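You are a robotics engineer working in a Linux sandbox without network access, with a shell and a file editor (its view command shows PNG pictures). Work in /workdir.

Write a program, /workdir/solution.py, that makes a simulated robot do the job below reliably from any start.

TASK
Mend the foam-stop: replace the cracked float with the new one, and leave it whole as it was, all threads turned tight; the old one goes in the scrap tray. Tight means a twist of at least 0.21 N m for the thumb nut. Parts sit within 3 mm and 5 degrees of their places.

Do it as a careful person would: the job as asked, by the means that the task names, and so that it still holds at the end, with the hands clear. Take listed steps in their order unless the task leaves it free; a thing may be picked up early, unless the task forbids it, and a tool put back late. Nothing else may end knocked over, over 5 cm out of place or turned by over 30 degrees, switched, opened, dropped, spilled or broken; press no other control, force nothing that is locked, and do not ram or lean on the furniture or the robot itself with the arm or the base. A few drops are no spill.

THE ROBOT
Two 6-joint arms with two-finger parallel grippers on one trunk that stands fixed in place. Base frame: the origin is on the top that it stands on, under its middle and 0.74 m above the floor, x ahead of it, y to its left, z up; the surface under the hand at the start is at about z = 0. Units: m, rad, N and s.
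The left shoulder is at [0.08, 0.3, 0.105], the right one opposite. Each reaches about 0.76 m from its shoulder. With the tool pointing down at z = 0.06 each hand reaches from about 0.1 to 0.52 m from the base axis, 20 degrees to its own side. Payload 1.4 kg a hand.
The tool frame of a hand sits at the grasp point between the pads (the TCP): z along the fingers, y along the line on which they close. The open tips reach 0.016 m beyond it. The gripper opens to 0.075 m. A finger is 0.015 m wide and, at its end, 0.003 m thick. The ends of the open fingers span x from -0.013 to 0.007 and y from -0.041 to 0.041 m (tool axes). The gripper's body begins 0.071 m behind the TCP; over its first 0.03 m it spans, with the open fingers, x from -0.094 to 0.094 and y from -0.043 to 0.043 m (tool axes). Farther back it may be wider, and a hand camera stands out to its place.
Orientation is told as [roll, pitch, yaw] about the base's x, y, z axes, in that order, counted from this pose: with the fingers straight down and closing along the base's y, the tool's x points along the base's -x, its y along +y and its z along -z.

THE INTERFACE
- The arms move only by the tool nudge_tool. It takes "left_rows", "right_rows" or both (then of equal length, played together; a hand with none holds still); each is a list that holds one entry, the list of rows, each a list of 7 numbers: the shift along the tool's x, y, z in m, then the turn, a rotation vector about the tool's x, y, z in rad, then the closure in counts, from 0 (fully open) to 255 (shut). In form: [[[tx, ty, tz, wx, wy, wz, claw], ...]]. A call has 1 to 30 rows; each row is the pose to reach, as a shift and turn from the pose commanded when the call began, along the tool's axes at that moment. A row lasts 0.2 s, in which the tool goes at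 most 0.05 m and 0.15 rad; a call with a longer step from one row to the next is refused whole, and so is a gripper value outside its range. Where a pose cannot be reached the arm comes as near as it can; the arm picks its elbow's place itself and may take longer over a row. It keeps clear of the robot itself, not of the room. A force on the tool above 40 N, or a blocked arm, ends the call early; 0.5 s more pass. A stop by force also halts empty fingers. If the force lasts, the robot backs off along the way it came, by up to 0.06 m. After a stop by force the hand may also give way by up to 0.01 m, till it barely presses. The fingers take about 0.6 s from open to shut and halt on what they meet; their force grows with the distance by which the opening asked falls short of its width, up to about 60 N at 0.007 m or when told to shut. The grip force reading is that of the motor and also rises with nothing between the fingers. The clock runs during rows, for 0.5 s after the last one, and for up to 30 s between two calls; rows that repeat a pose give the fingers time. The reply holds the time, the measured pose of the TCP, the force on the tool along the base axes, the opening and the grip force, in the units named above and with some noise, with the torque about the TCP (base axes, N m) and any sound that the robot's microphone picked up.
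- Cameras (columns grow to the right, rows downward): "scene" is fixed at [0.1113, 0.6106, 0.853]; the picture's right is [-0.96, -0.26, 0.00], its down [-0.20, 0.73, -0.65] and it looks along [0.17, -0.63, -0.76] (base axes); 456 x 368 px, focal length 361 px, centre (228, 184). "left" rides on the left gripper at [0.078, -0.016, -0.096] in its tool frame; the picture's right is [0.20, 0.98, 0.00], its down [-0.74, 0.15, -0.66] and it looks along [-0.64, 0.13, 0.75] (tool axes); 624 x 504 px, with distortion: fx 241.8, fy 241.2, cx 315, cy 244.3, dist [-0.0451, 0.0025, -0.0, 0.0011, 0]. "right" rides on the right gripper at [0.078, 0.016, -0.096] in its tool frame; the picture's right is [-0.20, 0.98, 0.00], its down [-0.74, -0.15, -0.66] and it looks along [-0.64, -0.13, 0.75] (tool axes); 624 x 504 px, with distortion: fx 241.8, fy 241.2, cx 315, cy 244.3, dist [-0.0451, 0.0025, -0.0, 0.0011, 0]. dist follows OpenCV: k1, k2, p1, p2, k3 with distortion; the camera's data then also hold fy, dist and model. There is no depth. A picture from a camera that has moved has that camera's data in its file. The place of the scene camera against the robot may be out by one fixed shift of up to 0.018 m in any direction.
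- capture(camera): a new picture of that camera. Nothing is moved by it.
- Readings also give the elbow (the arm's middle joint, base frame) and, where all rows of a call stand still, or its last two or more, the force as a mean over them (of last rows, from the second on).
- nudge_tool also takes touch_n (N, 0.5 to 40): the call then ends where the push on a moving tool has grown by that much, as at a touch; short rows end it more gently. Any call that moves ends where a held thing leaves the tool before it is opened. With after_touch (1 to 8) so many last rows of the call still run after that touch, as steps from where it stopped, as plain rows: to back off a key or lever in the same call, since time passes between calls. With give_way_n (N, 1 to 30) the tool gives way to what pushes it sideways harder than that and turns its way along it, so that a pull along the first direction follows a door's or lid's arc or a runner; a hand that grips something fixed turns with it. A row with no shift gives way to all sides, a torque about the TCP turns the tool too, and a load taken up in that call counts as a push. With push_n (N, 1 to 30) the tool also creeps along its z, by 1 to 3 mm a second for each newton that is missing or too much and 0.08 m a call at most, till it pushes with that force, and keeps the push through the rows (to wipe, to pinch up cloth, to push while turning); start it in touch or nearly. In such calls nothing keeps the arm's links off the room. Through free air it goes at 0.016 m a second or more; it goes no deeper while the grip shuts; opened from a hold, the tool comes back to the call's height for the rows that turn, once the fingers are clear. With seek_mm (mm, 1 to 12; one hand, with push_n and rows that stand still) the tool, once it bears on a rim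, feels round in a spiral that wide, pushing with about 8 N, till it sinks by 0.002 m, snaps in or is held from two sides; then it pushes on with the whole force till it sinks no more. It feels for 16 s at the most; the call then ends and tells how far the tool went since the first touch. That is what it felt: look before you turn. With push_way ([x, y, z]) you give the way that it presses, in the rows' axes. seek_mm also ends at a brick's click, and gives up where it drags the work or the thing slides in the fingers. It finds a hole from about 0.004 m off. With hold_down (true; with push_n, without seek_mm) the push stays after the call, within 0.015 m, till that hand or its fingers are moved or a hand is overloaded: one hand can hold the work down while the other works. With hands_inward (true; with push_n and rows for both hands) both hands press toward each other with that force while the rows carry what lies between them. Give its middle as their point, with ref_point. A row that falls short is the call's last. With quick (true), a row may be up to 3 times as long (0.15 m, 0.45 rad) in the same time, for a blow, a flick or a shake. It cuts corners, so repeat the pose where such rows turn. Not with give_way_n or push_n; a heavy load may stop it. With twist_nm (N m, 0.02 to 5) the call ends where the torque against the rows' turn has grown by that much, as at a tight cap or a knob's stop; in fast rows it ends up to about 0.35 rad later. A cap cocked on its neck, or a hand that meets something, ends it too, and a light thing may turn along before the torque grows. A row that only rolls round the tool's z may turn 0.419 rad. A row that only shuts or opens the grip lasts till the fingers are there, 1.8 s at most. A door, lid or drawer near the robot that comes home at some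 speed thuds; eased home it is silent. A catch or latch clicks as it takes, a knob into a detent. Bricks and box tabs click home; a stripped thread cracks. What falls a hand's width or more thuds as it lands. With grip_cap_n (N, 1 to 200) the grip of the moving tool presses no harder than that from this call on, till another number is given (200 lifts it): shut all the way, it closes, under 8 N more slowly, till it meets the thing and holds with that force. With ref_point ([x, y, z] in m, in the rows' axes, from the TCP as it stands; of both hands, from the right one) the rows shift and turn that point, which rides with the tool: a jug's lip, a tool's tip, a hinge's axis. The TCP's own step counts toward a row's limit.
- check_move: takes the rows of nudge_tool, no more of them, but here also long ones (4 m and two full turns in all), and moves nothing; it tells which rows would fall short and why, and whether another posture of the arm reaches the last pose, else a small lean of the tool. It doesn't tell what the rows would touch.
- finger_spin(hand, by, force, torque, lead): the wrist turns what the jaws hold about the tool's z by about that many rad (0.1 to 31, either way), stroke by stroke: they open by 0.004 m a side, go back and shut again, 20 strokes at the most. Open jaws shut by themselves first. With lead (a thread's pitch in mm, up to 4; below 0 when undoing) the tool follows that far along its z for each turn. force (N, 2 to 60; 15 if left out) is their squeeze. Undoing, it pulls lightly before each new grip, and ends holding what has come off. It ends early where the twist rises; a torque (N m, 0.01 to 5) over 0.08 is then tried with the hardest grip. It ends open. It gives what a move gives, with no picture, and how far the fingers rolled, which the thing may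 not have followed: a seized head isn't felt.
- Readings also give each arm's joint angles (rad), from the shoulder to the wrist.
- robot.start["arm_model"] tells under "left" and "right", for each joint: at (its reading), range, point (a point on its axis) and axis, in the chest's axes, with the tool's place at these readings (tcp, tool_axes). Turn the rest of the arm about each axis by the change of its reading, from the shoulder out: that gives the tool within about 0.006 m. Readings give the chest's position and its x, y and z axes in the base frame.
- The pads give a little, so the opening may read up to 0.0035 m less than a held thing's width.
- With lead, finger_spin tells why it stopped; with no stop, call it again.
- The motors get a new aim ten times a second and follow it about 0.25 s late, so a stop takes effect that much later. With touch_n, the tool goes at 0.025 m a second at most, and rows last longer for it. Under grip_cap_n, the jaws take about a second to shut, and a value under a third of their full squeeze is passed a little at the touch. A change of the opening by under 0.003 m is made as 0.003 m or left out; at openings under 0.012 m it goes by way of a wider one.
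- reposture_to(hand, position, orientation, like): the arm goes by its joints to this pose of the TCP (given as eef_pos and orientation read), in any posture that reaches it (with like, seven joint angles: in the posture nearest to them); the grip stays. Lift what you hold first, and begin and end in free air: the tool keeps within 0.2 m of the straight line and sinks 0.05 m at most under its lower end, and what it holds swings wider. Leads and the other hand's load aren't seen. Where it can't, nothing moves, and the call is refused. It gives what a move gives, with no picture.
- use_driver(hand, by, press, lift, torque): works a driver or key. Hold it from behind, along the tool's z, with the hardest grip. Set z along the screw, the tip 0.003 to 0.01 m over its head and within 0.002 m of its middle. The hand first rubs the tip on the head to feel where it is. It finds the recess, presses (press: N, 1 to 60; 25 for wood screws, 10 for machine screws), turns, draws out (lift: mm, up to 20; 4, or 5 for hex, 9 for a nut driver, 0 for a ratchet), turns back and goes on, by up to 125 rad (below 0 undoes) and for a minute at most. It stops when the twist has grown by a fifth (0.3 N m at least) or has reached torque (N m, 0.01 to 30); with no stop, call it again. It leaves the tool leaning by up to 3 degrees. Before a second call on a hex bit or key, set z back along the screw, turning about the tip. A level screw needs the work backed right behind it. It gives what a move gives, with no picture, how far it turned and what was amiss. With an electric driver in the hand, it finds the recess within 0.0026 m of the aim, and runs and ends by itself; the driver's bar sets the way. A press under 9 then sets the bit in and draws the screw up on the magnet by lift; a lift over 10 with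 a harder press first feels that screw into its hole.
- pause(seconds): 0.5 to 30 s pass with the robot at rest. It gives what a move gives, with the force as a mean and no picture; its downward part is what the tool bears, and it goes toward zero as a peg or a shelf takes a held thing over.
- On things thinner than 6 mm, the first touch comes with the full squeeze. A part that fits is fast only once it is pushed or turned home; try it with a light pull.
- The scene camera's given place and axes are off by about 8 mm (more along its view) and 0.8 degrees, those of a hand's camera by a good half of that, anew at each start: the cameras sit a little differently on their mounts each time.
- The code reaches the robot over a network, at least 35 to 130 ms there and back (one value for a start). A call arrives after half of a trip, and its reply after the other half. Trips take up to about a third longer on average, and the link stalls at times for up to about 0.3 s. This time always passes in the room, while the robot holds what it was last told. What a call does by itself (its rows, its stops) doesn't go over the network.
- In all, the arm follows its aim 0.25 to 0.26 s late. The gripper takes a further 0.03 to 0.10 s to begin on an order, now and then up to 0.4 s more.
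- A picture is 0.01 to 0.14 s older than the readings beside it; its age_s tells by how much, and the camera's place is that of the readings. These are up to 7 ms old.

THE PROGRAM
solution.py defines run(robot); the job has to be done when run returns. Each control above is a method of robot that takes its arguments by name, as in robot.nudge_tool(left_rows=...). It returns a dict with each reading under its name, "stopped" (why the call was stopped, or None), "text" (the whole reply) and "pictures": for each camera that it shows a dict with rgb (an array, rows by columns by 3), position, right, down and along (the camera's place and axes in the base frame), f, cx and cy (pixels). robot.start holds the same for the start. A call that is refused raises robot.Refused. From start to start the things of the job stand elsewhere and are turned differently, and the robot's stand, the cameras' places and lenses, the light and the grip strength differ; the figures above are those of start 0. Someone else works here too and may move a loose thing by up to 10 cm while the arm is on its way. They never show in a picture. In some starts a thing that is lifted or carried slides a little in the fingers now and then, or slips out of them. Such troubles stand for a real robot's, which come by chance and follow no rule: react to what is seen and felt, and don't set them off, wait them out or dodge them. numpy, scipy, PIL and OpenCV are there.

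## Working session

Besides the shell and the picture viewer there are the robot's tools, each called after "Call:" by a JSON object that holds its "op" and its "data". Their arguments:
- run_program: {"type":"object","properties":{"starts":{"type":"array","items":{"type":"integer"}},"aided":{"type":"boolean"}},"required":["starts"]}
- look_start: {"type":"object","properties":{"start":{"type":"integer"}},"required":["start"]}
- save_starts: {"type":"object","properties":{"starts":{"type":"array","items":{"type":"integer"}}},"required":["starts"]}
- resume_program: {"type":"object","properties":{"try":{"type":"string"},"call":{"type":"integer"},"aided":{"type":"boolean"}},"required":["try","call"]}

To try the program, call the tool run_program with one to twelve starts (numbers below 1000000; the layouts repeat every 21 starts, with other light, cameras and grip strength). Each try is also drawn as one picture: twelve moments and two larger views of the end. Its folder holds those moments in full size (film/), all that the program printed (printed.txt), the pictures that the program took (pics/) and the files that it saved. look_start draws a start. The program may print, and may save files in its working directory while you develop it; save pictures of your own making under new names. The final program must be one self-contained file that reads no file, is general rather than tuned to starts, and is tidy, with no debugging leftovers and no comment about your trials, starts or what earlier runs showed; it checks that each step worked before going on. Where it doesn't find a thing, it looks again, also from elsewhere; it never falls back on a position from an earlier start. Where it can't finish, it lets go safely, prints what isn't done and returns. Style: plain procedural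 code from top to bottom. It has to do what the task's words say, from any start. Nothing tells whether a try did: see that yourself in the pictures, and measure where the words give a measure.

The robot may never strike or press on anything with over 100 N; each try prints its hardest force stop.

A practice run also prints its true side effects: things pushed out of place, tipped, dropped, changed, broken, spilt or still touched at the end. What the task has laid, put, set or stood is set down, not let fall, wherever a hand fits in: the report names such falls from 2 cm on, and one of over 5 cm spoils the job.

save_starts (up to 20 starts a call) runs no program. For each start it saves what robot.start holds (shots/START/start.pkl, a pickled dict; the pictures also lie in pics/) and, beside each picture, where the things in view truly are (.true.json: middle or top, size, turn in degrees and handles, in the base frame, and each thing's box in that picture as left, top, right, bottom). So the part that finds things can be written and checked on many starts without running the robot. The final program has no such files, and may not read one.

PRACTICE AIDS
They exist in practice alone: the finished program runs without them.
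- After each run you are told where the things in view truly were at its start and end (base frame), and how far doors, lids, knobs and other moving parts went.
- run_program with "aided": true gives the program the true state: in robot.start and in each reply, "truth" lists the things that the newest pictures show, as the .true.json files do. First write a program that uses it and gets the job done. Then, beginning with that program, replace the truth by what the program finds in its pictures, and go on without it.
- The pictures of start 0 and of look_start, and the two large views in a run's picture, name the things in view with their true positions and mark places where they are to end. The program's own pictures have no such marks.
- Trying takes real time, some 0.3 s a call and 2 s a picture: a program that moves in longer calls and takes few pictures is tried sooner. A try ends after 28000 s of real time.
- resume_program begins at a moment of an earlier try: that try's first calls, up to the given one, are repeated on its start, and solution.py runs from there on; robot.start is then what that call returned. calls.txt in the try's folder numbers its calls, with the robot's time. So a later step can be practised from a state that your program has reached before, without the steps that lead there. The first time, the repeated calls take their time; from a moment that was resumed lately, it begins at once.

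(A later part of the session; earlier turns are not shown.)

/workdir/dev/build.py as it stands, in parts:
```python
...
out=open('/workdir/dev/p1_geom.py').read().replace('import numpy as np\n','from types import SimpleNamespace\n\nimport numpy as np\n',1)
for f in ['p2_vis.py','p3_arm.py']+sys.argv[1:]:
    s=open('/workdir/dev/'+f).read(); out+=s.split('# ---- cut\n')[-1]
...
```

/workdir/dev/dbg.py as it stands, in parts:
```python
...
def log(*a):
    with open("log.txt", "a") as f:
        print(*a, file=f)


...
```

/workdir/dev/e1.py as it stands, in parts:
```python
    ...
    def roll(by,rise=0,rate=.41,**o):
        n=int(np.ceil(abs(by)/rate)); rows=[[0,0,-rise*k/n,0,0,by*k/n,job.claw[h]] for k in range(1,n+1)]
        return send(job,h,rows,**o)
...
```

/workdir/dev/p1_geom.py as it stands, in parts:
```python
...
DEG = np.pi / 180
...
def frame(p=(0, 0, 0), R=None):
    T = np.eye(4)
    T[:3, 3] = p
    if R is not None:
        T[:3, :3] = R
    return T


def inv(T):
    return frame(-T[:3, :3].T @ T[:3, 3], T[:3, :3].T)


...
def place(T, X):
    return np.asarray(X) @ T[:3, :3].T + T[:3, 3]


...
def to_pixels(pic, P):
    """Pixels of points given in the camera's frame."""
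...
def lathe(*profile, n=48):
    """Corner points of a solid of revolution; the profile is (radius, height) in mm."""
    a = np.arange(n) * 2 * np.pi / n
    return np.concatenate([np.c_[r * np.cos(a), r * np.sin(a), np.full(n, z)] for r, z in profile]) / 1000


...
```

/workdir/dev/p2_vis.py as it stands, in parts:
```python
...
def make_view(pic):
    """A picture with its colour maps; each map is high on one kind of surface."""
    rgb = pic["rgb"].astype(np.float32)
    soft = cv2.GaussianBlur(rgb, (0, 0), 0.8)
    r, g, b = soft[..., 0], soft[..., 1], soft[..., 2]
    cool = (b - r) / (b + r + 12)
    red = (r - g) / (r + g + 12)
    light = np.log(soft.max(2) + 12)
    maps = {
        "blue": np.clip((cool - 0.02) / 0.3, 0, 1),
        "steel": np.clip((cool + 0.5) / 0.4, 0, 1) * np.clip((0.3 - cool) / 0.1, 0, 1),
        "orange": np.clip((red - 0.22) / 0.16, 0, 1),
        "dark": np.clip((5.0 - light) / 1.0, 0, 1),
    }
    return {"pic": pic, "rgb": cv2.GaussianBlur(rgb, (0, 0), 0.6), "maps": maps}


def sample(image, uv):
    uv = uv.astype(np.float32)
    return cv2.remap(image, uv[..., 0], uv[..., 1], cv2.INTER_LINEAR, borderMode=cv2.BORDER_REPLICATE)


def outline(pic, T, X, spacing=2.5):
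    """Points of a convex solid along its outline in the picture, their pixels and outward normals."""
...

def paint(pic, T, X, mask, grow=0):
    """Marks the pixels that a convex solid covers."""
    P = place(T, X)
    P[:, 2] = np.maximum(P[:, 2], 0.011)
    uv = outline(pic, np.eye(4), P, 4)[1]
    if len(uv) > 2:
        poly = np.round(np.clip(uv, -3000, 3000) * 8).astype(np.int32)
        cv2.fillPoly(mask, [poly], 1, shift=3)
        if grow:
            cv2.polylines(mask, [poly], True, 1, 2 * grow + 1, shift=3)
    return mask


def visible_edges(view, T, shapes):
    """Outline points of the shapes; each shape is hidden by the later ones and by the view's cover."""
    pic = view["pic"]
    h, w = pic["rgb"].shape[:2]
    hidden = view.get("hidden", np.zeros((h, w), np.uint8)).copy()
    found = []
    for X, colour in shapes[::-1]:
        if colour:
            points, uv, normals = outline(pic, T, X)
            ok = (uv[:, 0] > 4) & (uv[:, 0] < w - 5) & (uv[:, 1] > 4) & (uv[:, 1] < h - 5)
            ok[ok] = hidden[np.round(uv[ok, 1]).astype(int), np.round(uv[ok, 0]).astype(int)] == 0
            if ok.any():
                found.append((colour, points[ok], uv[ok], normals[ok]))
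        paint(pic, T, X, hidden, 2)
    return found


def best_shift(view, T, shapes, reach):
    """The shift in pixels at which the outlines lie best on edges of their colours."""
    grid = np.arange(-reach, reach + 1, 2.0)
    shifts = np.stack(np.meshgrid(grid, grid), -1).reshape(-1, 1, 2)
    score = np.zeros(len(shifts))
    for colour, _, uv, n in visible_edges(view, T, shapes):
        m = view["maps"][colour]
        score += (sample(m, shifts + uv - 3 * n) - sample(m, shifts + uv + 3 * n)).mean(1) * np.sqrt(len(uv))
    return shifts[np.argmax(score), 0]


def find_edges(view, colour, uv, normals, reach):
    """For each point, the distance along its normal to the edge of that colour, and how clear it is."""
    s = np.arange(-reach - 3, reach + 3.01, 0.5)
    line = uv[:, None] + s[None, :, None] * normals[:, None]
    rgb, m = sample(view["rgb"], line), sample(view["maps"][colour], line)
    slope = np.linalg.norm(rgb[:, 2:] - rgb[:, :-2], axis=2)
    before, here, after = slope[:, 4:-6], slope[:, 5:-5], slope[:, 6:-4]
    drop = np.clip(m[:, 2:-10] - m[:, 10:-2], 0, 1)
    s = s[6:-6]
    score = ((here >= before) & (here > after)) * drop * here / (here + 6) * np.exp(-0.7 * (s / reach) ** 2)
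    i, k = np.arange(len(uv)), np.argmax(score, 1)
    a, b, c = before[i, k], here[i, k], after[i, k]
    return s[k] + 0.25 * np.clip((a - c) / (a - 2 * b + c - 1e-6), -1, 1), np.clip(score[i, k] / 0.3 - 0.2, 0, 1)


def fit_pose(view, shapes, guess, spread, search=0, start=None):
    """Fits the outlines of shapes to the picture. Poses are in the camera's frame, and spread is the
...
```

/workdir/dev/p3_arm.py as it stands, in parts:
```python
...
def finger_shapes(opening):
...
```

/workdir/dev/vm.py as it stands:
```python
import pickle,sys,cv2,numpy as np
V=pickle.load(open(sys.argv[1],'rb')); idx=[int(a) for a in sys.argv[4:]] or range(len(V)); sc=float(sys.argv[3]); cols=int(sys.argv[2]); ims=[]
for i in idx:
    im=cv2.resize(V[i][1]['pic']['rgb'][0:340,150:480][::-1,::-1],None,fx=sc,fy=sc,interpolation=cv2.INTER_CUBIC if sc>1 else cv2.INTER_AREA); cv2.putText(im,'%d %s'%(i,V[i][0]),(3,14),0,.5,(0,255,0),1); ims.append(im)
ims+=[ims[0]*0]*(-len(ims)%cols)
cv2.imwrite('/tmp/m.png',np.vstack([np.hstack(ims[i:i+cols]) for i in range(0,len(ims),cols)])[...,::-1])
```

```bash
cd /workdir; cat runs/007_start0/log.txt | head -80; python3 dev/vm.py runs/007_start0/views.pkl 7 0.75; ls runs/007_start0; nproc; free -g
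```

```text
{'stopped': None, 'text': 'right hand would fall short: row 1, 2 (row 1: joint 4 at its end (1 is at the shoulder); short by 0.155 m and 0.0 rad; another posture of the arm reaches the last pose)', 'right hand would fall short': 'row 1, 2 (row 1: joint 4 at its end (1 is at the shoulder); short by 0.155 m and 0.0 rad; another posture of the arm reaches the last pose)', 'pictures': {}}
t=152 above right [ 219.11 -269.44   28.26] tilt 0.2 y_z 0.0 open 0.0311 grip 22.7 F [1.0, 0.3, -1.4] M [0.0, 0.04, 0.01] None
t=154 thumb nut down, expected 0.015 right [ 220.09 -269.93   17.62] tilt 0.1 y_z 0.0 open 0.0311 grip 22.3 F [0.4, -0.4, 0.5] M [-0.03, 0.01, 0.01] None
     TRUE thumb nut [0.222, -0.269, 0.014] yaw -137.0 tilt 1
t=155 open right [ 220.49 -270.22   17.52] tilt 0.1 y_z 0.0 open 0.0501 grip 0.1 F [-0.5, -0.3, -0.1] M [0.01, 0.02, -0.05] None
     TRUE thumb nut [0.221, -0.271, 0.01] yaw -137.0 tilt 0
  fit 1 unit [(0.8, 262)]
0.0552
t=165 cover right [ 292.8  -153.23  147.11] tilt 15.0 y_z 0.1 open 0.0552 grip 21.4 F [0.1, -0.5, 0.3] M [0.01, 0.0, -0.03] None
t=168 cover up right [ 293.24 -153.57  193.73] tilt 14.9 y_z 0.1 open 0.0552 grip 21.2 F [-1.1, -0.2, -1.7] M [0.01, -0.03, -0.05] None
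     TRUE clear chamber [0.295, -0.152, 0.087] yaw -90.0 tilt 0
     TRUE chamber cover [0.295, -0.152, 0.183] yaw -90.0 tilt 0
  fit 2 tool [(0.59, 34)]
  fit 3 unit [(0.86, 116)]
  fit 4 tool [(0.82, 42)]
  fit 5 unit [(0.89, 151)]
  fit 6 tool [(0.62, 34)]
  fit 7 unit [(0.82, 140)]
  fit 8 tool [(0.71, 36)]
  fit 9 unit [(0.77, 151)]
left unit [ 0.6  -1.05 -4.06] dq [ 0.29 -0.59  0.33 -2.41 -1.71 -1.76] cam [1.1  4.36 1.7 ] [-0.13  0.06  0.08] flex [-0.01  0.03  0.  ] foot [-0.69  0.48 -0.08]
t=190 above right [ 289.65 -300.3    35.63] tilt 14.6 y_z -0.1 open 0.0552 grip 21.0 F [-0.9, 0.1, 0.0] M [-0.03, 0.03, -0.02] None
t=192 chamber cover down, expected 0.022 right [ 290.7  -300.     21.28] tilt 15.0 y_z -0.1 open 0.0552 grip 21.4 F [-0.1, 0.1, 0.3] M [-0.05, 0.0, -0.01] stopped in row 11 (right hand): the force on the tool changed by as much as was asked; the commanded pose now lies on the row's line, as far along as the tool got
     TRUE chamber cover [0.295, -0.299, 0.012] yaw -122.0 tilt 1
t=194 open right [ 290.7  -300.1    21.28] tilt 15.0 y_z -0.1 open 0.075 grip 0.0 F [-0.6, 0.7, -0.5] M [0.0, -0.04, -0.01] None
     TRUE chamber cover [0.295, -0.299, 0.012] yaw -122.0 tilt 0
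0.0518
t=205 chamber right [ 294.33 -152.49  121.99] tilt 25.2 y_z -0.0 open 0.0518 grip 22.9 F [-0.7, 0.9, -0.1] M [0.03, 0.02, -0.01] None
t=207 chamber up right [ 292.67 -153.39  149.73] tilt 24.6 y_z -0.0 open 0.0518 grip 23.2 F [-1.1, -0.2, -1.3] M [-0.02, -0.01, 0.0] None
     TRUE clear chamber [0.293, -0.153, 0.115] yaw -90.0 tilt 1
t=210 chamber up right [ 294.43 -153.53  202.14] tilt 25.4 y_z 0.0 open 0.0518 grip 23.8 F [-1.0, -0.6, -1.7] M [-0.01, -0.02, 0.03] None
     TRUE clear chamber [0.294, -0.152, 0.167] yaw -90.0 tilt 0
t=212 chamber up right [ 295.39 -152.77  252.42] tilt 25.0 y_z 0.0 open 0.0518 grip 23.5 F [0.4, -0.5, -1.4] M [-0.03, -0.05, -0.02] None
     TRUE clear chamber [0.294, -0.151, 0.217] yaw -90.0 tilt 0
t=219 above right [ 280.5  -409.36   93.18] tilt 24.6 y_z 0.1 open 0.0518 grip 23.6 F [0.1, -0.2, -0.1] M [0.0, 0.01, -0.02] None
t=221 clear chamber down, expected 0.080 right [ 279.54 -409.91   79.98] tilt 25.3 y_z 0.0 open 0.0518 grip 23.5 F [-0.7, 0.0, 1.0] M [-0.02, 0.01, -0.04] stopped in row 9 (right hand): the force on the tool changed by as much as was asked; the commanded pose now lies on the row's line, as far along as the tool got
     TRUE clear chamber [0.284, -0.408, 0.046] yaw -149.0 tilt 2
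t=222 open right [ 280.72 -410.23   80.06] tilt 25.4 y_z -0.2 open 0.0748 grip 0.0 F [-1.0, 0.4, -0.3] M [-0.01, 0.0, 0.01] None
     TRUE clear chamber [0.284, -0.407, 0.045] yaw -148.0 tilt 0
  fit 10 unit [(0.72, 202)]
0.0325
t=234 old left [ 294.9  -151.43   73.23] tilt 44.8 y_z -0.4 open 0.0325 grip 16.7 F [0.1, -0.5, -0.9] M [0.05, 0.0, -0.01] None
t=237 old up left [ 294.55 -151.26  128.8 ] tilt 44.3 y_z -0.3 open 0.0325 grip 16.6 F [-0.1, -0.5, -0.8] M [0.0, -0.01, -0.04] None
     TRUE cracked float [0.295, -0.151, 0.126] yaw -89.0 tilt 2
t=240 old up left [ 294.87 -149.36  204.39] tilt 45.5 y_z -0.3 open 0.0325 grip 17.0 F [0.1, 0.6, -1.0] M [0.0, -0.01, 0.0] None
     TRUE cracked float [0.295, -0.15, 0.202] yaw -89.0 tilt 1
t=249 above left [456.45 327.74  42.45] tilt 45.0 y_z 0.1 open 0.0325 grip 16.9 F [-0.1, -0.2, 0.0] M [0.01, -0.03, 0.0] None
t=252 cracked float down, expected 0.029 left [461.07 326.32  24.43] tilt 46.2 y_z -0.3 open 0.0325 grip 16.3 F [-0.1, -0.6, 1.3] M [-0.02, 0.03, 0.03] None
     TRUE cracked float [0.46, 0.333, 0.025] yaw -23.0 tilt 2
t=253 open left [458.43 326.32  20.86] tilt 45.7 y_z -0.3 open 0.0504 grip 0.1 F [0.6, -0.4, 0.3] M [0.02, 0.02, 0.04] None
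     TRUE cracked float [0.46, 0.333, 0.024] yaw -23.0 tilt 0
KEPT apart t 254.7
apart.pkl
calls.txt
d001_unit.jpg
d002_tool.jpg
d003_unit.jpg
d004_tool.jpg
d005_unit.jpg
d006_tool.jpg
d007_unit.jpg
d008_tool.jpg
d009_unit.jpg
d010_unit.jpg
film
film.png
log.txt
pics
printed.txt
solution.py
views.pkl
2
               total        used        free      shared  buff/cache   available
Mem:               3           0           3           0           0           3
Swap:              0           0           0
```

View /workdir/start0/pics/000_scene.png

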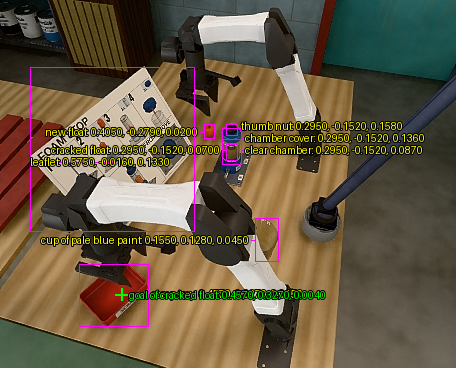

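View /tmp/m.png

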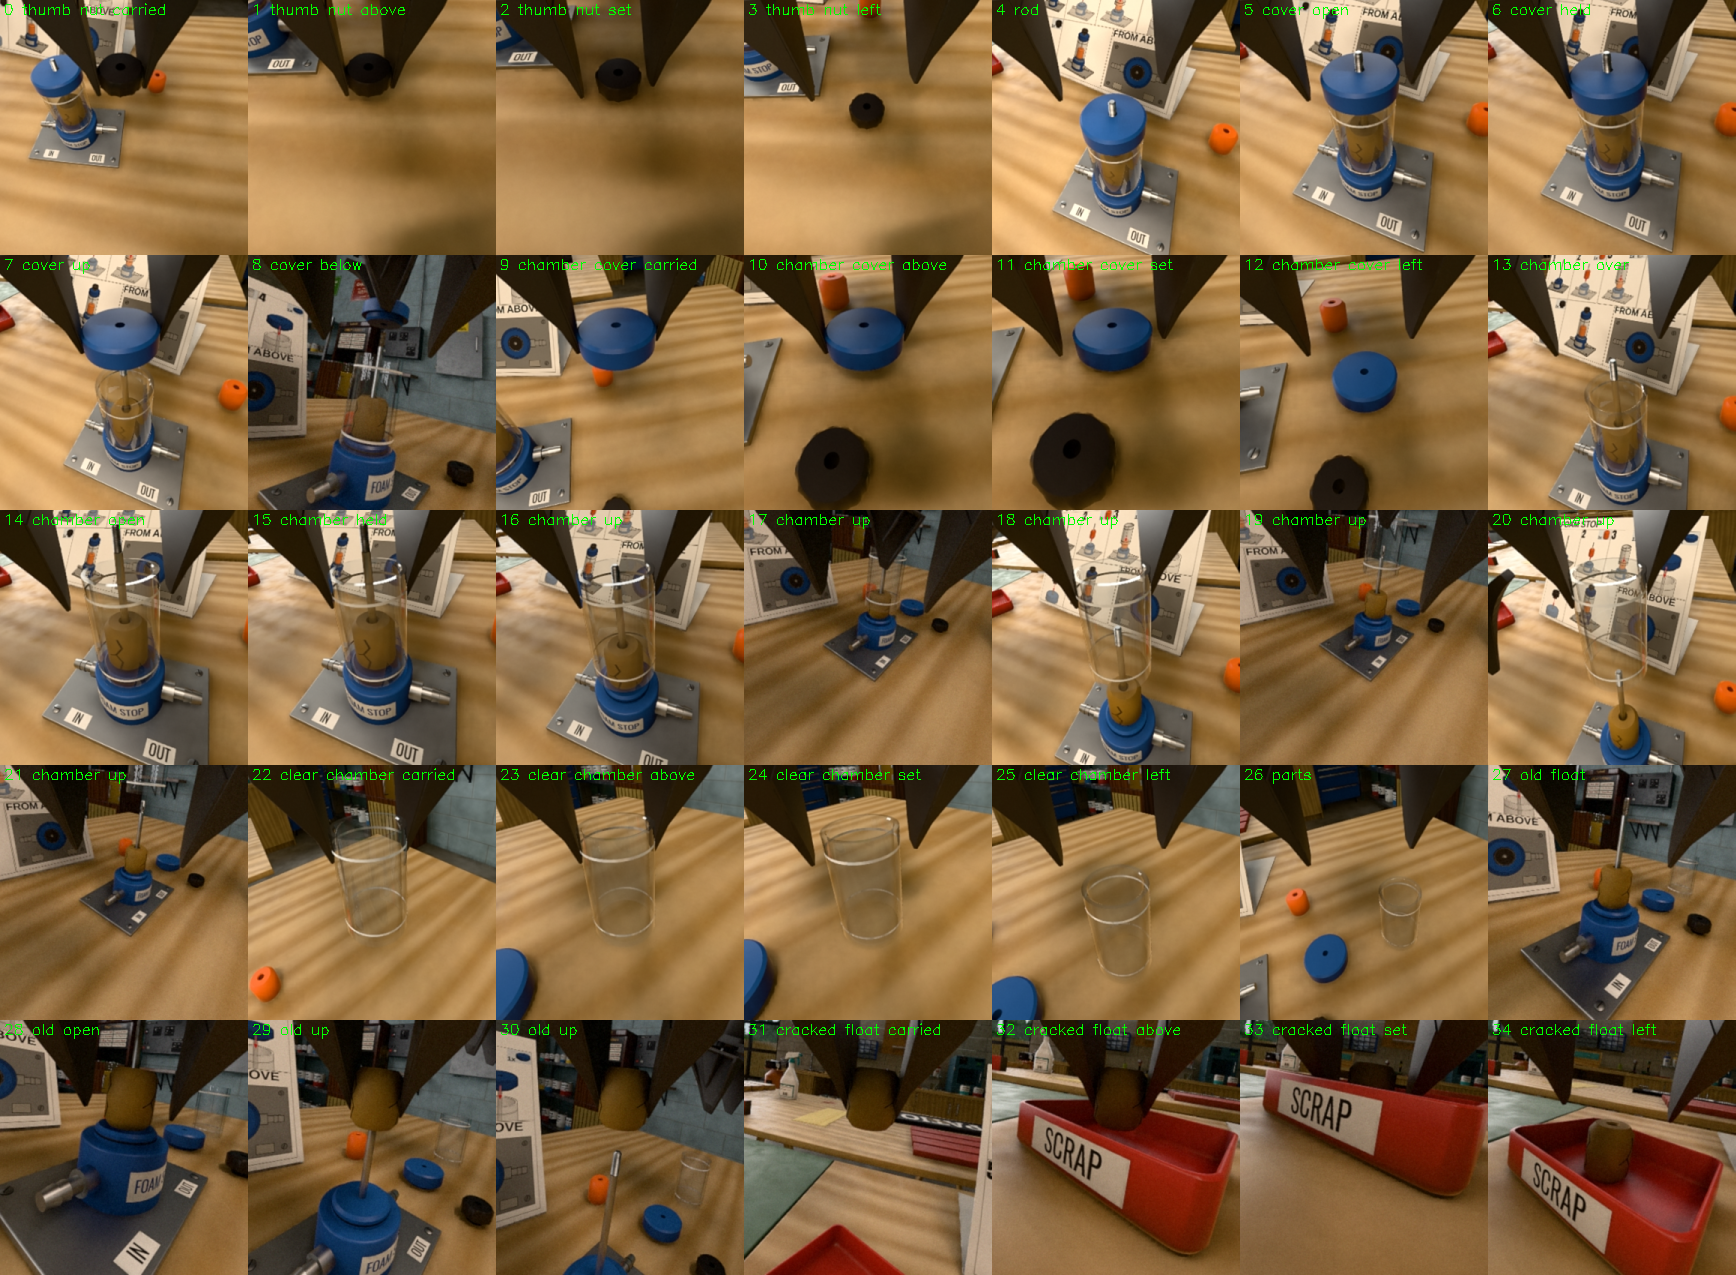

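```bash
cd /workdir; python3 dev/vm.py runs/007_start0/views.pkl 3 1.8 13 20 22 24 25 26
```

```text
(no output)
```

View /tmp/m.png

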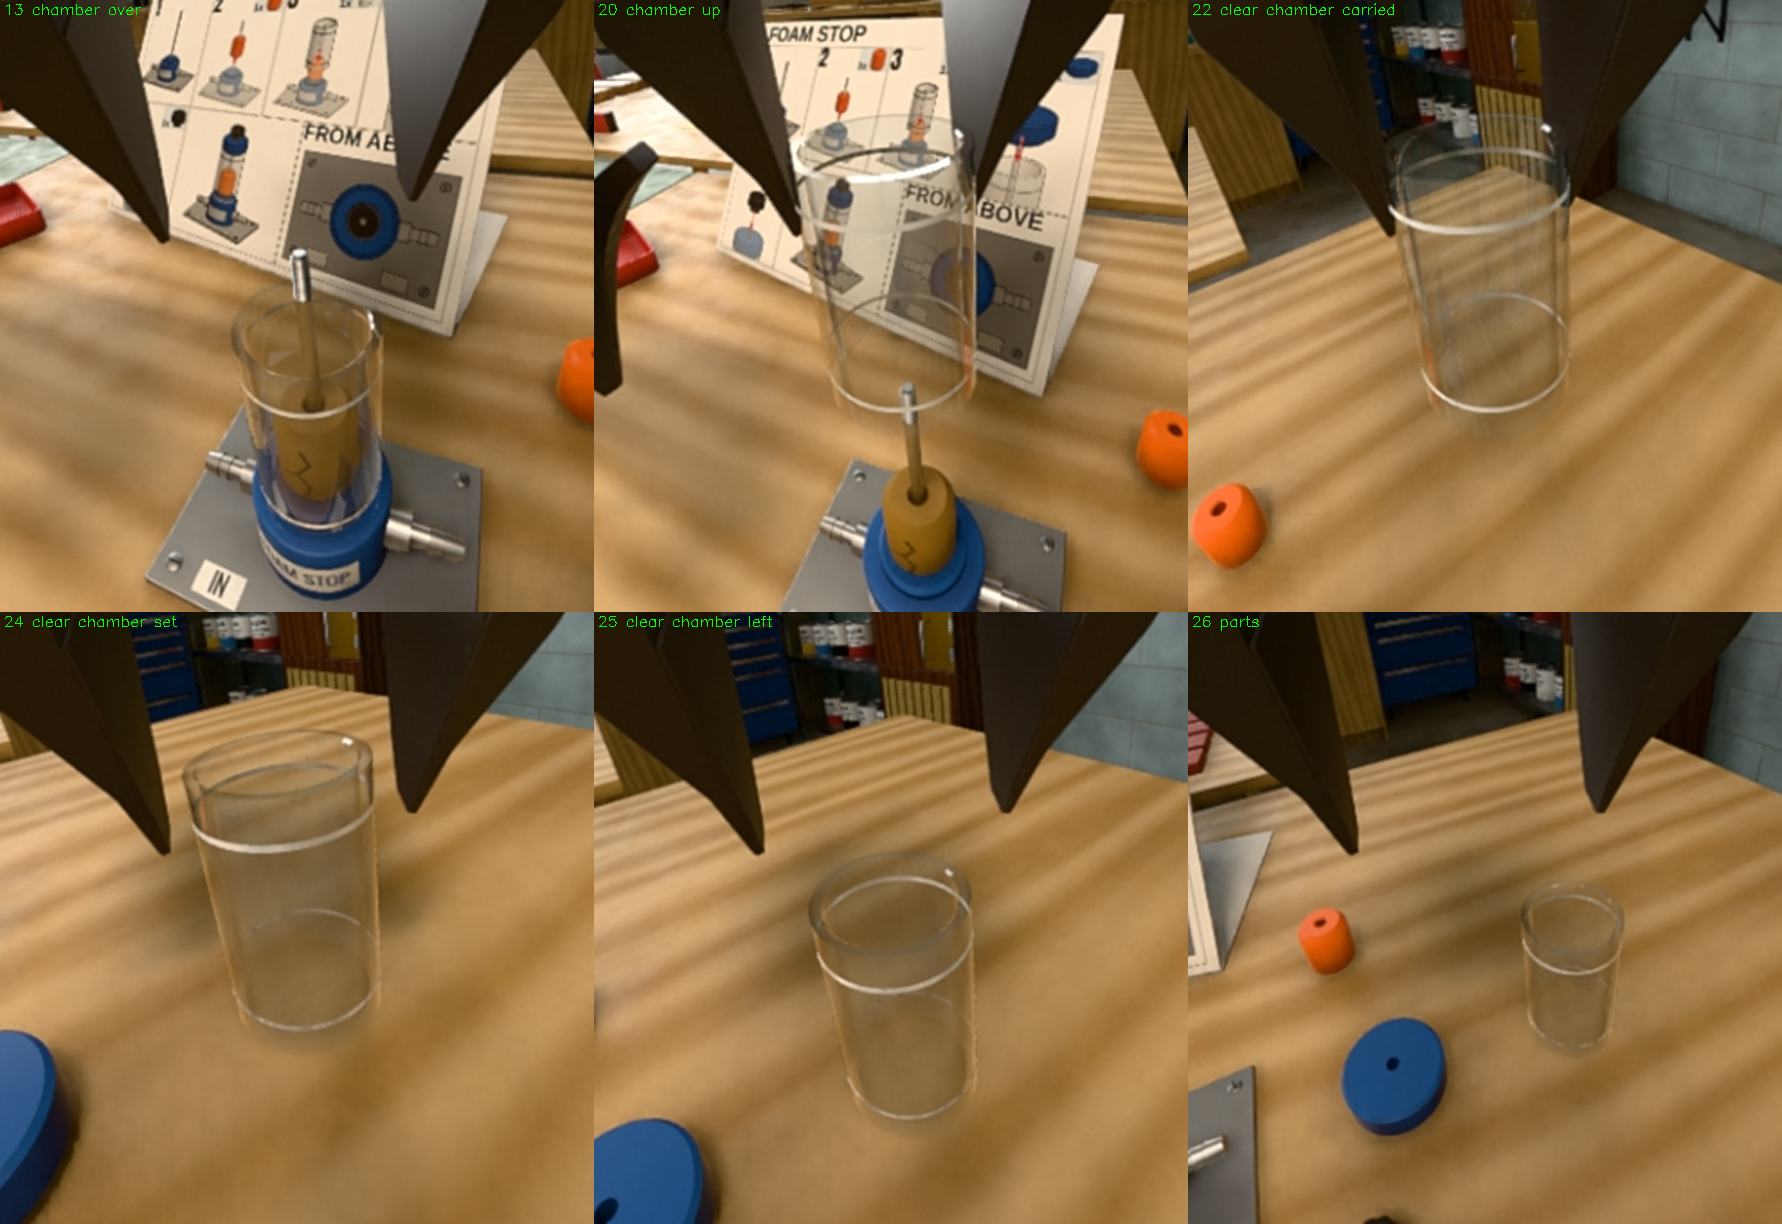

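```bash
cd /workdir/dev; cat > h1.py <<'EOF'
import pickle,sys
from p3_arm import *
np.set_printoptions(precision=2, suppress=True, linewidth=200)
V=pickle.load(open('../runs/007_start0/views.pkl','rb'))
for i,(n,v,tr) in enumerate(V):
    print(i,n,[(t['name'],t.get('centre'),t.get('tilt')) for t in tr if 'centre' in t and t['name'] not in('leaflet','cup of pale blue paint')][:6] if i in(0,3,26,34) else '')
print(V[26][2])
EOF
python3 h1.py; cd ..; python3 - <<'EOF'
import pickle,cv2,numpy as np
V=pickle.load(open('runs/007_start0/views.pkl','rb'))
ims=[]
for i,(x0,y0,x1,y1) in [(1,(270,190,370,290)),(3,(270,150,370,250)),(8,(250,220,350,320)),(11,(300,0,420,120)),(30,(270,170,370,280)),(29,(270,60,370,170)),(4,(280,140,370,230)),(12,(330,200,420,290))]:
    im=V[i][1]['pic']['rgb'][y0:y1,x0:x1][::-1,::-1]; im=(255*(im/255.)**.6).astype(np.uint8)
    ims.append(cv2.resize(im,(440,440),interpolation=cv2.INTER_CUBIC))
cv2.imwrite('/tmp/m.png',np.vstack([np.hstack(ims[:4]),np.hstack(ims[4:])])[...,::-1])
EOF
```

```text
0 thumb nut carried [('new float', [0.405, -0.279, 0.02], 0), ('clear chamber', [0.295, -0.152, 0.087], 0), ('chamber cover', [0.295, -0.152, 0.137], 0), ('thumb nut', [0.245, -0.233, 0.191], 6), ('cracked float', [0.295, -0.152, 0.07], 0), ('scrap tray', [0.457, 0.327, 0.015], 0)]
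1 thumb nut above 
2 thumb nut set 
3 thumb nut left [('new float', [0.405, -0.279, 0.02], 0), ('clear chamber', [0.295, -0.152, 0.087], 0), ('chamber cover', [0.295, -0.152, 0.137], 0), ('thumb nut', [0.221, -0.271, 0.01], 0), ('cracked float', [0.295, -0.152, 0.07], 0), ('scrap tray', [0.457, 0.327, 0.015], 0)]
4 rod 
5 cover open 
6 cover held 
7 cover up 
8 cover below 
9 chamber cover carried 
10 chamber cover above 
11 chamber cover set 
12 chamber cover left 
13 chamber over 
14 chamber open 
15 chamber held 
16 chamber up 
17 chamber up 
18 chamber up 
19 chamber up 
20 chamber up 
21 chamber up 
22 clear chamber carried 
23 clear chamber above 
24 clear chamber set 
25 clear chamber left 
26 parts [('new float', [0.405, -0.279, 0.02], 0), ('clear chamber', [0.284, -0.407, 0.045], 0), ('chamber cover', [0.295, -0.299, 0.012], 0), ('thumb nut', [0.221, -0.271, 0.01], 0), ('cracked float', [0.295, -0.152, 0.07], 0), ('scrap tray', [0.457, 0.327, 0.015], 0)]
27 old float 
28 old open 
29 old up 
30 old up 
31 cracked float carried 
32 cracked float above 
33 cracked float set 
34 cracked float left [('new float', [0.405, -0.279, 0.02], 0), ('clear chamber', [0.284, -0.407, 0.045], 0), ('chamber cover', [0.295, -0.299, 0.012], 0), ('thumb nut', [0.221, -0.271, 0.01], 0), ('cracked float', [0.46, 0.333, 0.024], 0), ('scrap tray', [0.457, 0.327, 0.015], 0)]
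[{'name': 'new float', 'centre': [0.405, -0.279, 0.02], 'size': [0.033, 0.033, 0.04], 'yaw': 111.0, 'tilt': 0, 'foot_top_z': [0.0, 0.04]}, {'name': 'clear chamber', 'centre': [0.284, -0.407, 0.045], 'size': [0.053, 0.053, 0.09], 'yaw': -148.0, 'tilt': 0, 'foot_top_z': [0.0, 0.09]}, {'name': 'chamber cover', 'centre': [0.295, -0.299, 0.012], 'size': [0.056, 0.056, 0.023], 'yaw': -122.0, 'tilt': 0, 'foot_top_z': [0.0, 0.023]}, {'name': 'thumb nut', 'centre': [0.221, -0.271, 0.01], 'size': [0.032, 0.032, 0.02], 'yaw': -137.0, 'tilt': 0, 'foot_top_z': [0.0, 0.02]}, {'name': 'cracked float', 'centre': [0.295, -0.152, 0.07], 'size': [0.033, 0.033, 0.04], 'yaw': -90.0, 'tilt': 0, 'foot_top_z': [0.05, 0.09]}, {'name': 'scrap tray', 'top': [0.457, 0.327, 0.004], 'size': [0.124, 0.094], 'yaw': -115.0}, {'name': 'cup of pale blue paint', 'centre': [0.155, 0.128, 0.045], 'size': [0.1, 0.1, 0.09], 'yaw': -78.0, 'tilt': 0, 'foot_top_z': [0.0, 0.09]}, {'name': 'leaflet', 'centre': [0.575, -0.016, 0.133], 'size': [0.42, 0.193, 0.265], 'yaw': -103.0, 'tilt': 0, 'foot_top_z': [0.0, 0.265]}, {'name': 'scrap tray', 'centre': [0.457, 0.327, 0.015], 'size': [0.13, 0.1, 0.03], 'yaw': -115.0, 'tilt': 0, 'foot_top_z': [0.0, 0.03]}]
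```

View /tmp/m.png

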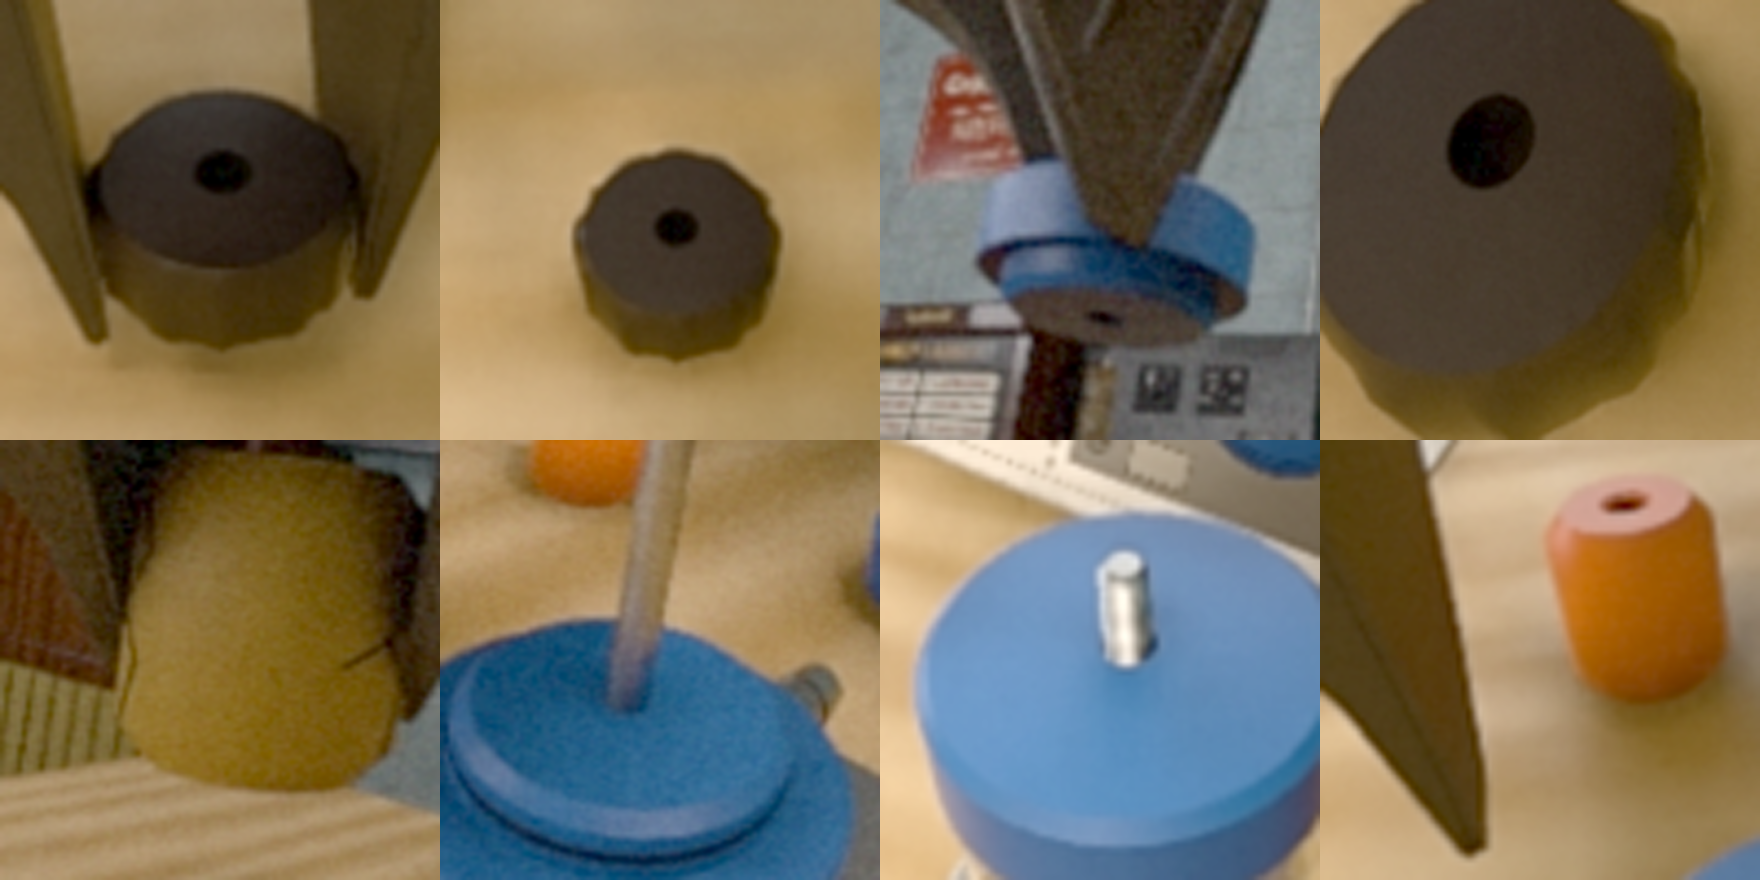

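```bash
cd /workdir/dev; python3 - <<'EOF'
s=open('p2_vis.py').read()
s=s.replace('''        "dark": np.clip((5.0 - light) / 1.0, 0, 1),
''','''        "dark": np.clip((5.0 - light) / 1.0, 0, 1),
        "bore": -1.5 * light,
        "white": 2.5 * np.log(cv2.GaussianBlur(rgb[..., 2], (0, 0), 1.0) + 20),
''')
s=s.replace('''def paint(''','''def near_half(pic, T, X):
    """Points on the near side of a ring, their pixels and normals."""
    eye = inv(T)[:2, 3] - X[:, :2]
    near = (X[:, :2] * eye).sum(1) > 0.25 * np.linalg.norm(X[:, :2], axis=1) * np.linalg.norm(eye, axis=1)
    uv = to_pixels(pic, place(T, X))
    t = np.roll(uv, -1, 0) - np.roll(uv, 1, 0)
    normals = np.c_[t[:, 1], -t[:, 0]] / (np.linalg.norm(t, axis=1)[:, None] + 1e-12)
    return X[near], uv[near], normals[near]


def paint(''')
s=s.replace('''            points, uv, normals = outline(pic, T, X)
''','''            points, uv, normals = (near_half if colour == "white" else outline)(pic, T, X)
''')
s=s.replace('''        paint(pic, T, X, hidden, 2)
    return found
''','''        if colour not in ("white", "bore"):
            paint(pic, T, X, hidden, 2)
    return found


def contrast(view, colour, uv, n):
    """How much the picture looks like that edge, or like a white line, at these pixels."""
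    m = view["maps"][colour]
    inner, outer = sample(m, uv - 3 * n), sample(m, uv + 3 * n)
    if colour == "white":
        return np.clip(sample(m, uv) - np.maximum(inner, outer), -0.1, 0.6)
    return np.clip(inner - outer, -1, 1)
''')
s=s.replace('''        m = view["maps"][colour]
        score += (sample(m, shifts + uv - 3 * n) - sample(m, shifts + uv + 3 * n)).mean(1) * np.sqrt(len(uv))
''','''        score += contrast(view, colour, shifts + uv, n).mean(1) * np.sqrt(len(uv))
''')
s=s.replace('''    slope = np.linalg.norm(rgb[:, 2:] - rgb[:, :-2], axis=2)
    before, here, after = slope[:, 4:-6], slope[:, 5:-5], slope[:, 6:-4]
    drop = np.clip(m[:, 2:-10] - m[:, 10:-2], 0, 1)
    s = s[6:-6]
    score = ((here >= before) & (here > after)) * drop * here / (here + 6) * np.exp(-0.7 * (s / reach) ** 2)
''','''    if colour == "white":
        before, here, after = m[:, 5:-7], m[:, 6:-6], m[:, 7:-5]
        strength = np.clip(here - np.maximum(m[:, :-12], m[:, 12:]), 0, 1)
    else:
        slope = np.linalg.norm(rgb[:, 2:] - rgb[:, :-2], axis=2)
        before, here, after = slope[:, 4:-6], slope[:, 5:-5], slope[:, 6:-4]
        strength = np.clip(m[:, 2:-10] - m[:, 10:-2], 0, 1) * here / (here + (2 if colour == "bore" else 6))
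    s = s[6:-6]
    score = ((here >= before) & (here > after)) * strength * np.exp(-0.7 * (s / reach) ** 2)
''')
open('p2_vis.py','w').write(s)
EOF
cat > h2.py <<'EOF'
import pickle,sys
from p3_arm import *
np.set_printoptions(precision=2, suppress=True, linewidth=200)
V=pickle.load(open('../runs/007_start0/views.pkl','rb'))
def mk(i):
    n,v,tr=V[i]; w=make_view(v['pic']); w.update(camera=v['camera'],tool=v['tool'],opening=v['opening'])
    w['hidden']=np.zeros(w['rgb'].shape[:2],np.uint8)
    for X in sum(finger_shapes(w['opening']),[]): paint(w['pic'],w['tool'],X,w['hidden'],2)
    return w,{t['name']:t for t in tr if 'centre' in t}
def shapes(name,p):
    if name=='thumb nut': return [(lathe((8,0),(8,8)),None),(lathe((p[0],p[1]),(p[0],p[2]),(p[3],20)),'dark'),(lathe((p[4],20)),'bore')]
    if name=='chamber cover': return [(lathe((21,0),(22,7)),None),(lathe((p[0],p[1]),(p[0],p[2]),(p[3],23)),'blue'),(lathe((p[4],23)),'bore')]
    if name=='new float': return [(lathe((p[0],0),(p[1],p[2]),(p[1],40-p[2]),(p[0],40)),'orange'),(lathe((p[3],40)),'bore')]
    if name=='clear chamber': return [(lathe((p[0],p[1]),n=96),'white'),(lathe((p[0],p[2]),n=96),'white')]
S={'thumb nut':([0,1,2,3,10,11,12],[15.6,8,19,15,3.3],.01),'chamber cover':([4,5,6,7,9,10,11,12,26],[28,7,21,25.8,3.5],.0115),
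 'new float':([0,4,5,7,12,18,20,22,26,29,30],[12.5,16.5,5,4.5],.02),'clear chamber':([13,14,15,16,18,20,22,23,24,25,26],[26.7,12,78],.045)}
ims=[]
def draw(v,f,T,h):
    c=to_pixels(v['pic'],place(T,[[0,0,h]]))[0]; im=cv2.resize(v['pic']['rgb'],None,fx=2,fy=2,interpolation=cv2.INTER_CUBIC)
    if 'dbg' in f:
        for u,g in zip(*f['dbg'][:2]): cv2.circle(im,tuple(int(round(a)) for a in u*2+.5),1,(0,255,0) if g else (255,0,255),-1)
    ims.append(cv2.getRectSubPix(im,(220,300) ,tuple(map(float,c*2)))[::-1,::-1])
if __name__=='__main__':
  for name,(idx,p0,h) in S.items():
    W=[mk(i) for i in idx]
    def fits(p):
        out=[]
        for v,tr in W:
            G=inv(v['camera'])@frame(np.array(tr[name]['centre'])-[0,0,h])
            t=(2+tr[name]['tilt'])*DEG*(1 if tr[name]['tilt'] else .2)
            out.append(fit_pose(v,shapes(name,p),G,[.003,.003,.002,t,t,1e-4],search=6))
        return out
    for i,(v,tr),f in zip(idx,W,fits(p0)):
        T=v['camera']@f['T']; sd=np.sqrt(np.diag(np.linalg.inv(f['info']+np.diag([1e3,1e3,1e3,10,10,1e6]))))
        print(name,i,V[i][0],'err',(place(T,[0,0,h])-tr[name]['centre'])*1000,'tilt',T[:2,2]/DEG,tr[name]['tilt'],'share %.2f'%f['share'],f['count'],'sd',sd[:3]*1000,sd[3:5]/DEG)
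        draw(v,f,f['T'],h)
  ims+=[ims[0]*0]*(-len(ims)%8)
  cv2.imwrite('/tmp/m.png',np.vstack([np.hstack(ims[i:i+8]) for i in range(0,len(ims),8)])[...,::-1])
EOF
python3 h2.py
```

```text
thumb nut 0 thumb nut carried err [-0.81 -0.98  0.38] tilt [-1.28  0.12] 6 share 0.96 55 sd [1.09 0.61 0.85] [1.91 1.45]
thumb nut 1 thumb nut above err [-2.03 -0.6  -0.75] tilt [2.51 0.54] 1 share 0.90 52 sd [1.15 0.58 0.91] [2.07 1.7 ]
thumb nut 2 thumb nut set err [-1.8  -0.51 -1.05] tilt [ 0.05 -0.01] 0 share 0.81 73 sd [1.03 0.5  0.8 ] [2.06 2.23]
thumb nut 3 thumb nut left err [-2.32 -0.96 -1.58] tilt [ 0.04 -0.  ] 0 share 0.99 72 sd [1.1  0.55 1.06] [2.19 3.59]
thumb nut 10 chamber cover above err [-0.97 -0.9  -3.28] tilt [0.11 0.07] 0 share 0.49 73 sd [0.41 0.37 0.38] [1.44 1.48]
thumb nut 11 chamber cover set err [-1.41 -0.54 -2.55] tilt [0.04 0.1 ] 0 share 0.47 83 sd [0.32 0.37 0.24] [1.45 1.3 ]
thumb nut 12 chamber cover left err [-1.68 -1.34 -0.96] tilt [0.03 0.01] 0 share 0.61 63 sd [0.65 0.39 0.81] [1.38 1.64]
chamber cover 4 rod err [-1.14  0.27 -0.48] tilt [-0.04  0.05] 0 share 0.79 98 sd [0.55 0.34 0.54] [0.86 0.94]
chamber cover 5 cover open err [-0.88  0.49 -0.13] tilt [-0.07  0.1 ] 0 share 0.71 96 sd [0.51 0.3  0.34] [0.59 0.7 ]
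chamber cover 6 cover held err [-0.72  0.06  0.02] tilt [-0.02  0.1 ] 0 share 0.72 73 sd [0.84 0.56 0.63] [0.86 0.92]
chamber cover 7 cover up err [-0.26 -0.22  0.72] tilt [0.02 0.06] 0 share 0.77 78 sd [0.71 0.5  0.5 ] [0.9  0.81]
chamber cover 9 chamber cover carried err [-0.6  -2.06 -0.09] tilt [ 0.72 -0.25] 1 share 0.91 92 sd [0.68 0.23 0.44] [0.61 0.64]
chamber cover 10 chamber cover above err [-2.21 -1.4  -0.47] tilt [0.02 0.2 ] 1 share 0.85 88 sd [0.72 0.28 0.48] [0.7  0.67]
chamber cover 11 chamber cover set err [-2.69 -1.31 -1.06] tilt [0.01 0.2 ] 0 share 0.85 115 sd [0.5  0.2  0.32] [0.56 0.54]
chamber cover 12 chamber cover left err [-2.49 -2.37 -1.15] tilt [-0.01  0.11] 0 share 0.87 105 sd [0.55 0.24 0.51] [0.82 0.77]
chamber cover 26 parts err [-3.06 -4.6  -3.35] tilt [0.06 0.06] 0 share 0.90 83 sd [1.13 0.54 1.44] [1.93 1.75]
new float 0 thumb nut carried err [-2.26 -2.7  -0.35] tilt [-0.01 -0.03] 0 share 1.00 29 sd [5.92 1.67 7.54] [2.58 3.98]
new float 4 rod err [-2.25  0.2   0.86] tilt [ 0.02 -0.01] 0 share 0.89 57 sd [1.75 0.87 2.35] [1.35 2.26]
new float 5 cover open err [-2.61  0.18  1.35] tilt [-0.01 -0.05] 0 share 0.89 64 sd [1.43 0.75 1.62] [1.21 1.73]
new float 7 cover up err [-1.78 -0.8   1.27] tilt [-0.   -0.07] 0 share 0.91 58 sd [1.77 0.95 2.43] [1.51 2.11]
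new float 12 chamber cover left err [-3.91 -3.06 -0.94] tilt [-0.01  0.08] 0 share 0.80 51 sd [1.91 0.52 1.55] [1.25 3.08]
new float 18 chamber up err [-2.34 -2.36  1.51] tilt [-0.02 -0.06] 0 share 0.92 67 sd [1.44 0.66 1.91] [1.06 1.77]
new float 20 chamber up err [-1.37 -2.51  1.17] tilt [-0.02 -0.06] 0 share 0.94 64 sd [1.69 0.81 2.69] [1.21 1.81]
new float 22 clear chamber carried err [-5.78 -7.16 -1.55] tilt [-0.02 -0.01] 0 share 0.89 66 sd [1.64 0.66 2.55] [1.25 1.77]
new float 26 parts err [-5.33 -5.08 -1.57] tilt [-0.03  0.02] 0 share 0.96 50 sd [2.8  0.73 3.18] [1.64 2.82]
new float 29 old up err [-1.   -1.32  0.01] tilt [-0.03 -0.01] 0 share 0.85 44 sd [2.72 3.41 1.46] [4.79 3.99]
new float 30 old up err [-0.41 -1.11 -0.05] tilt [-0.03 -0.01] 0 share 0.94 51 sd [2.   2.52 2.46] [2.95 2.44]
clear chamber 13 chamber over err [ 0.59 -0.33 -0.89] tilt [-0.32 -0.15] 0 share 0.88 60 sd [1.32 0.74 3.71] [0.47 0.65]
clear chamber 14 chamber open err [ 1.34  0.07 -1.35] tilt [-0.12 -0.11] 0 share 0.74 50 sd [1.76 0.85 4.45] [1.11 2.2 ]
clear chamber 15 chamber held err [ 1.08  0.54 -1.2 ] tilt [-0.11 -0.05] 0 share 0.75 46 sd [2.94 1.44 7.6 ] [1.96 3.83]
clear chamber 16 chamber up err [-0.06 -0.56  0.01] tilt [-0.49 -0.13] 1 share 0.78 46 sd [2.87 1.49 7.62] [1.76 3.72]
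clear chamber 18 chamber up err [ 2.33 -0.59 -1.54] tilt [-0.16 -0.08] 0 share 0.85 52 sd [2.69 1.32 6.92] [1.68 3.48]
clear chamber 20 chamber up err [ 2.25 -0.85 -0.5 ] tilt [-0.08 -0.01] 0 share 0.65 39 sd [3.03 1.61 8.07] [1.93 4.11]
clear chamber 22 clear chamber carried err [-1.02 -1.35  0.56] tilt [-0.3   0.22] 2 share 1.00 59 sd [2.14 1.46 6.2 ] [1.88 2.81]
clear chamber 23 clear chamber above err [-3.56 -2.29  0.06] tilt [-0.7   0.49] 2 share 0.98 58 sd [2.25 1.37 6.29] [1.9 2.8]
clear chamber 24 clear chamber set err [-1.56 -2.12 -1.83] tilt [0.24 0.7 ] 0 share 0.88 60 sd [1.36 0.83 3.48] [1.14 1.56]
clear chamber 25 clear chamber left err [-2.83 -2.43 -1.52] tilt [-0.14  0.35] 0 share 0.70 46 sd [1.24 1.17 3.08] [0.8  0.69]
clear chamber 26 parts err [-2.46 -2.99 -0.66] tilt [-0.1  0.2] 0 share 0.77 54 sd [2.82 2.21 7.09] [1.1  0.98]
```

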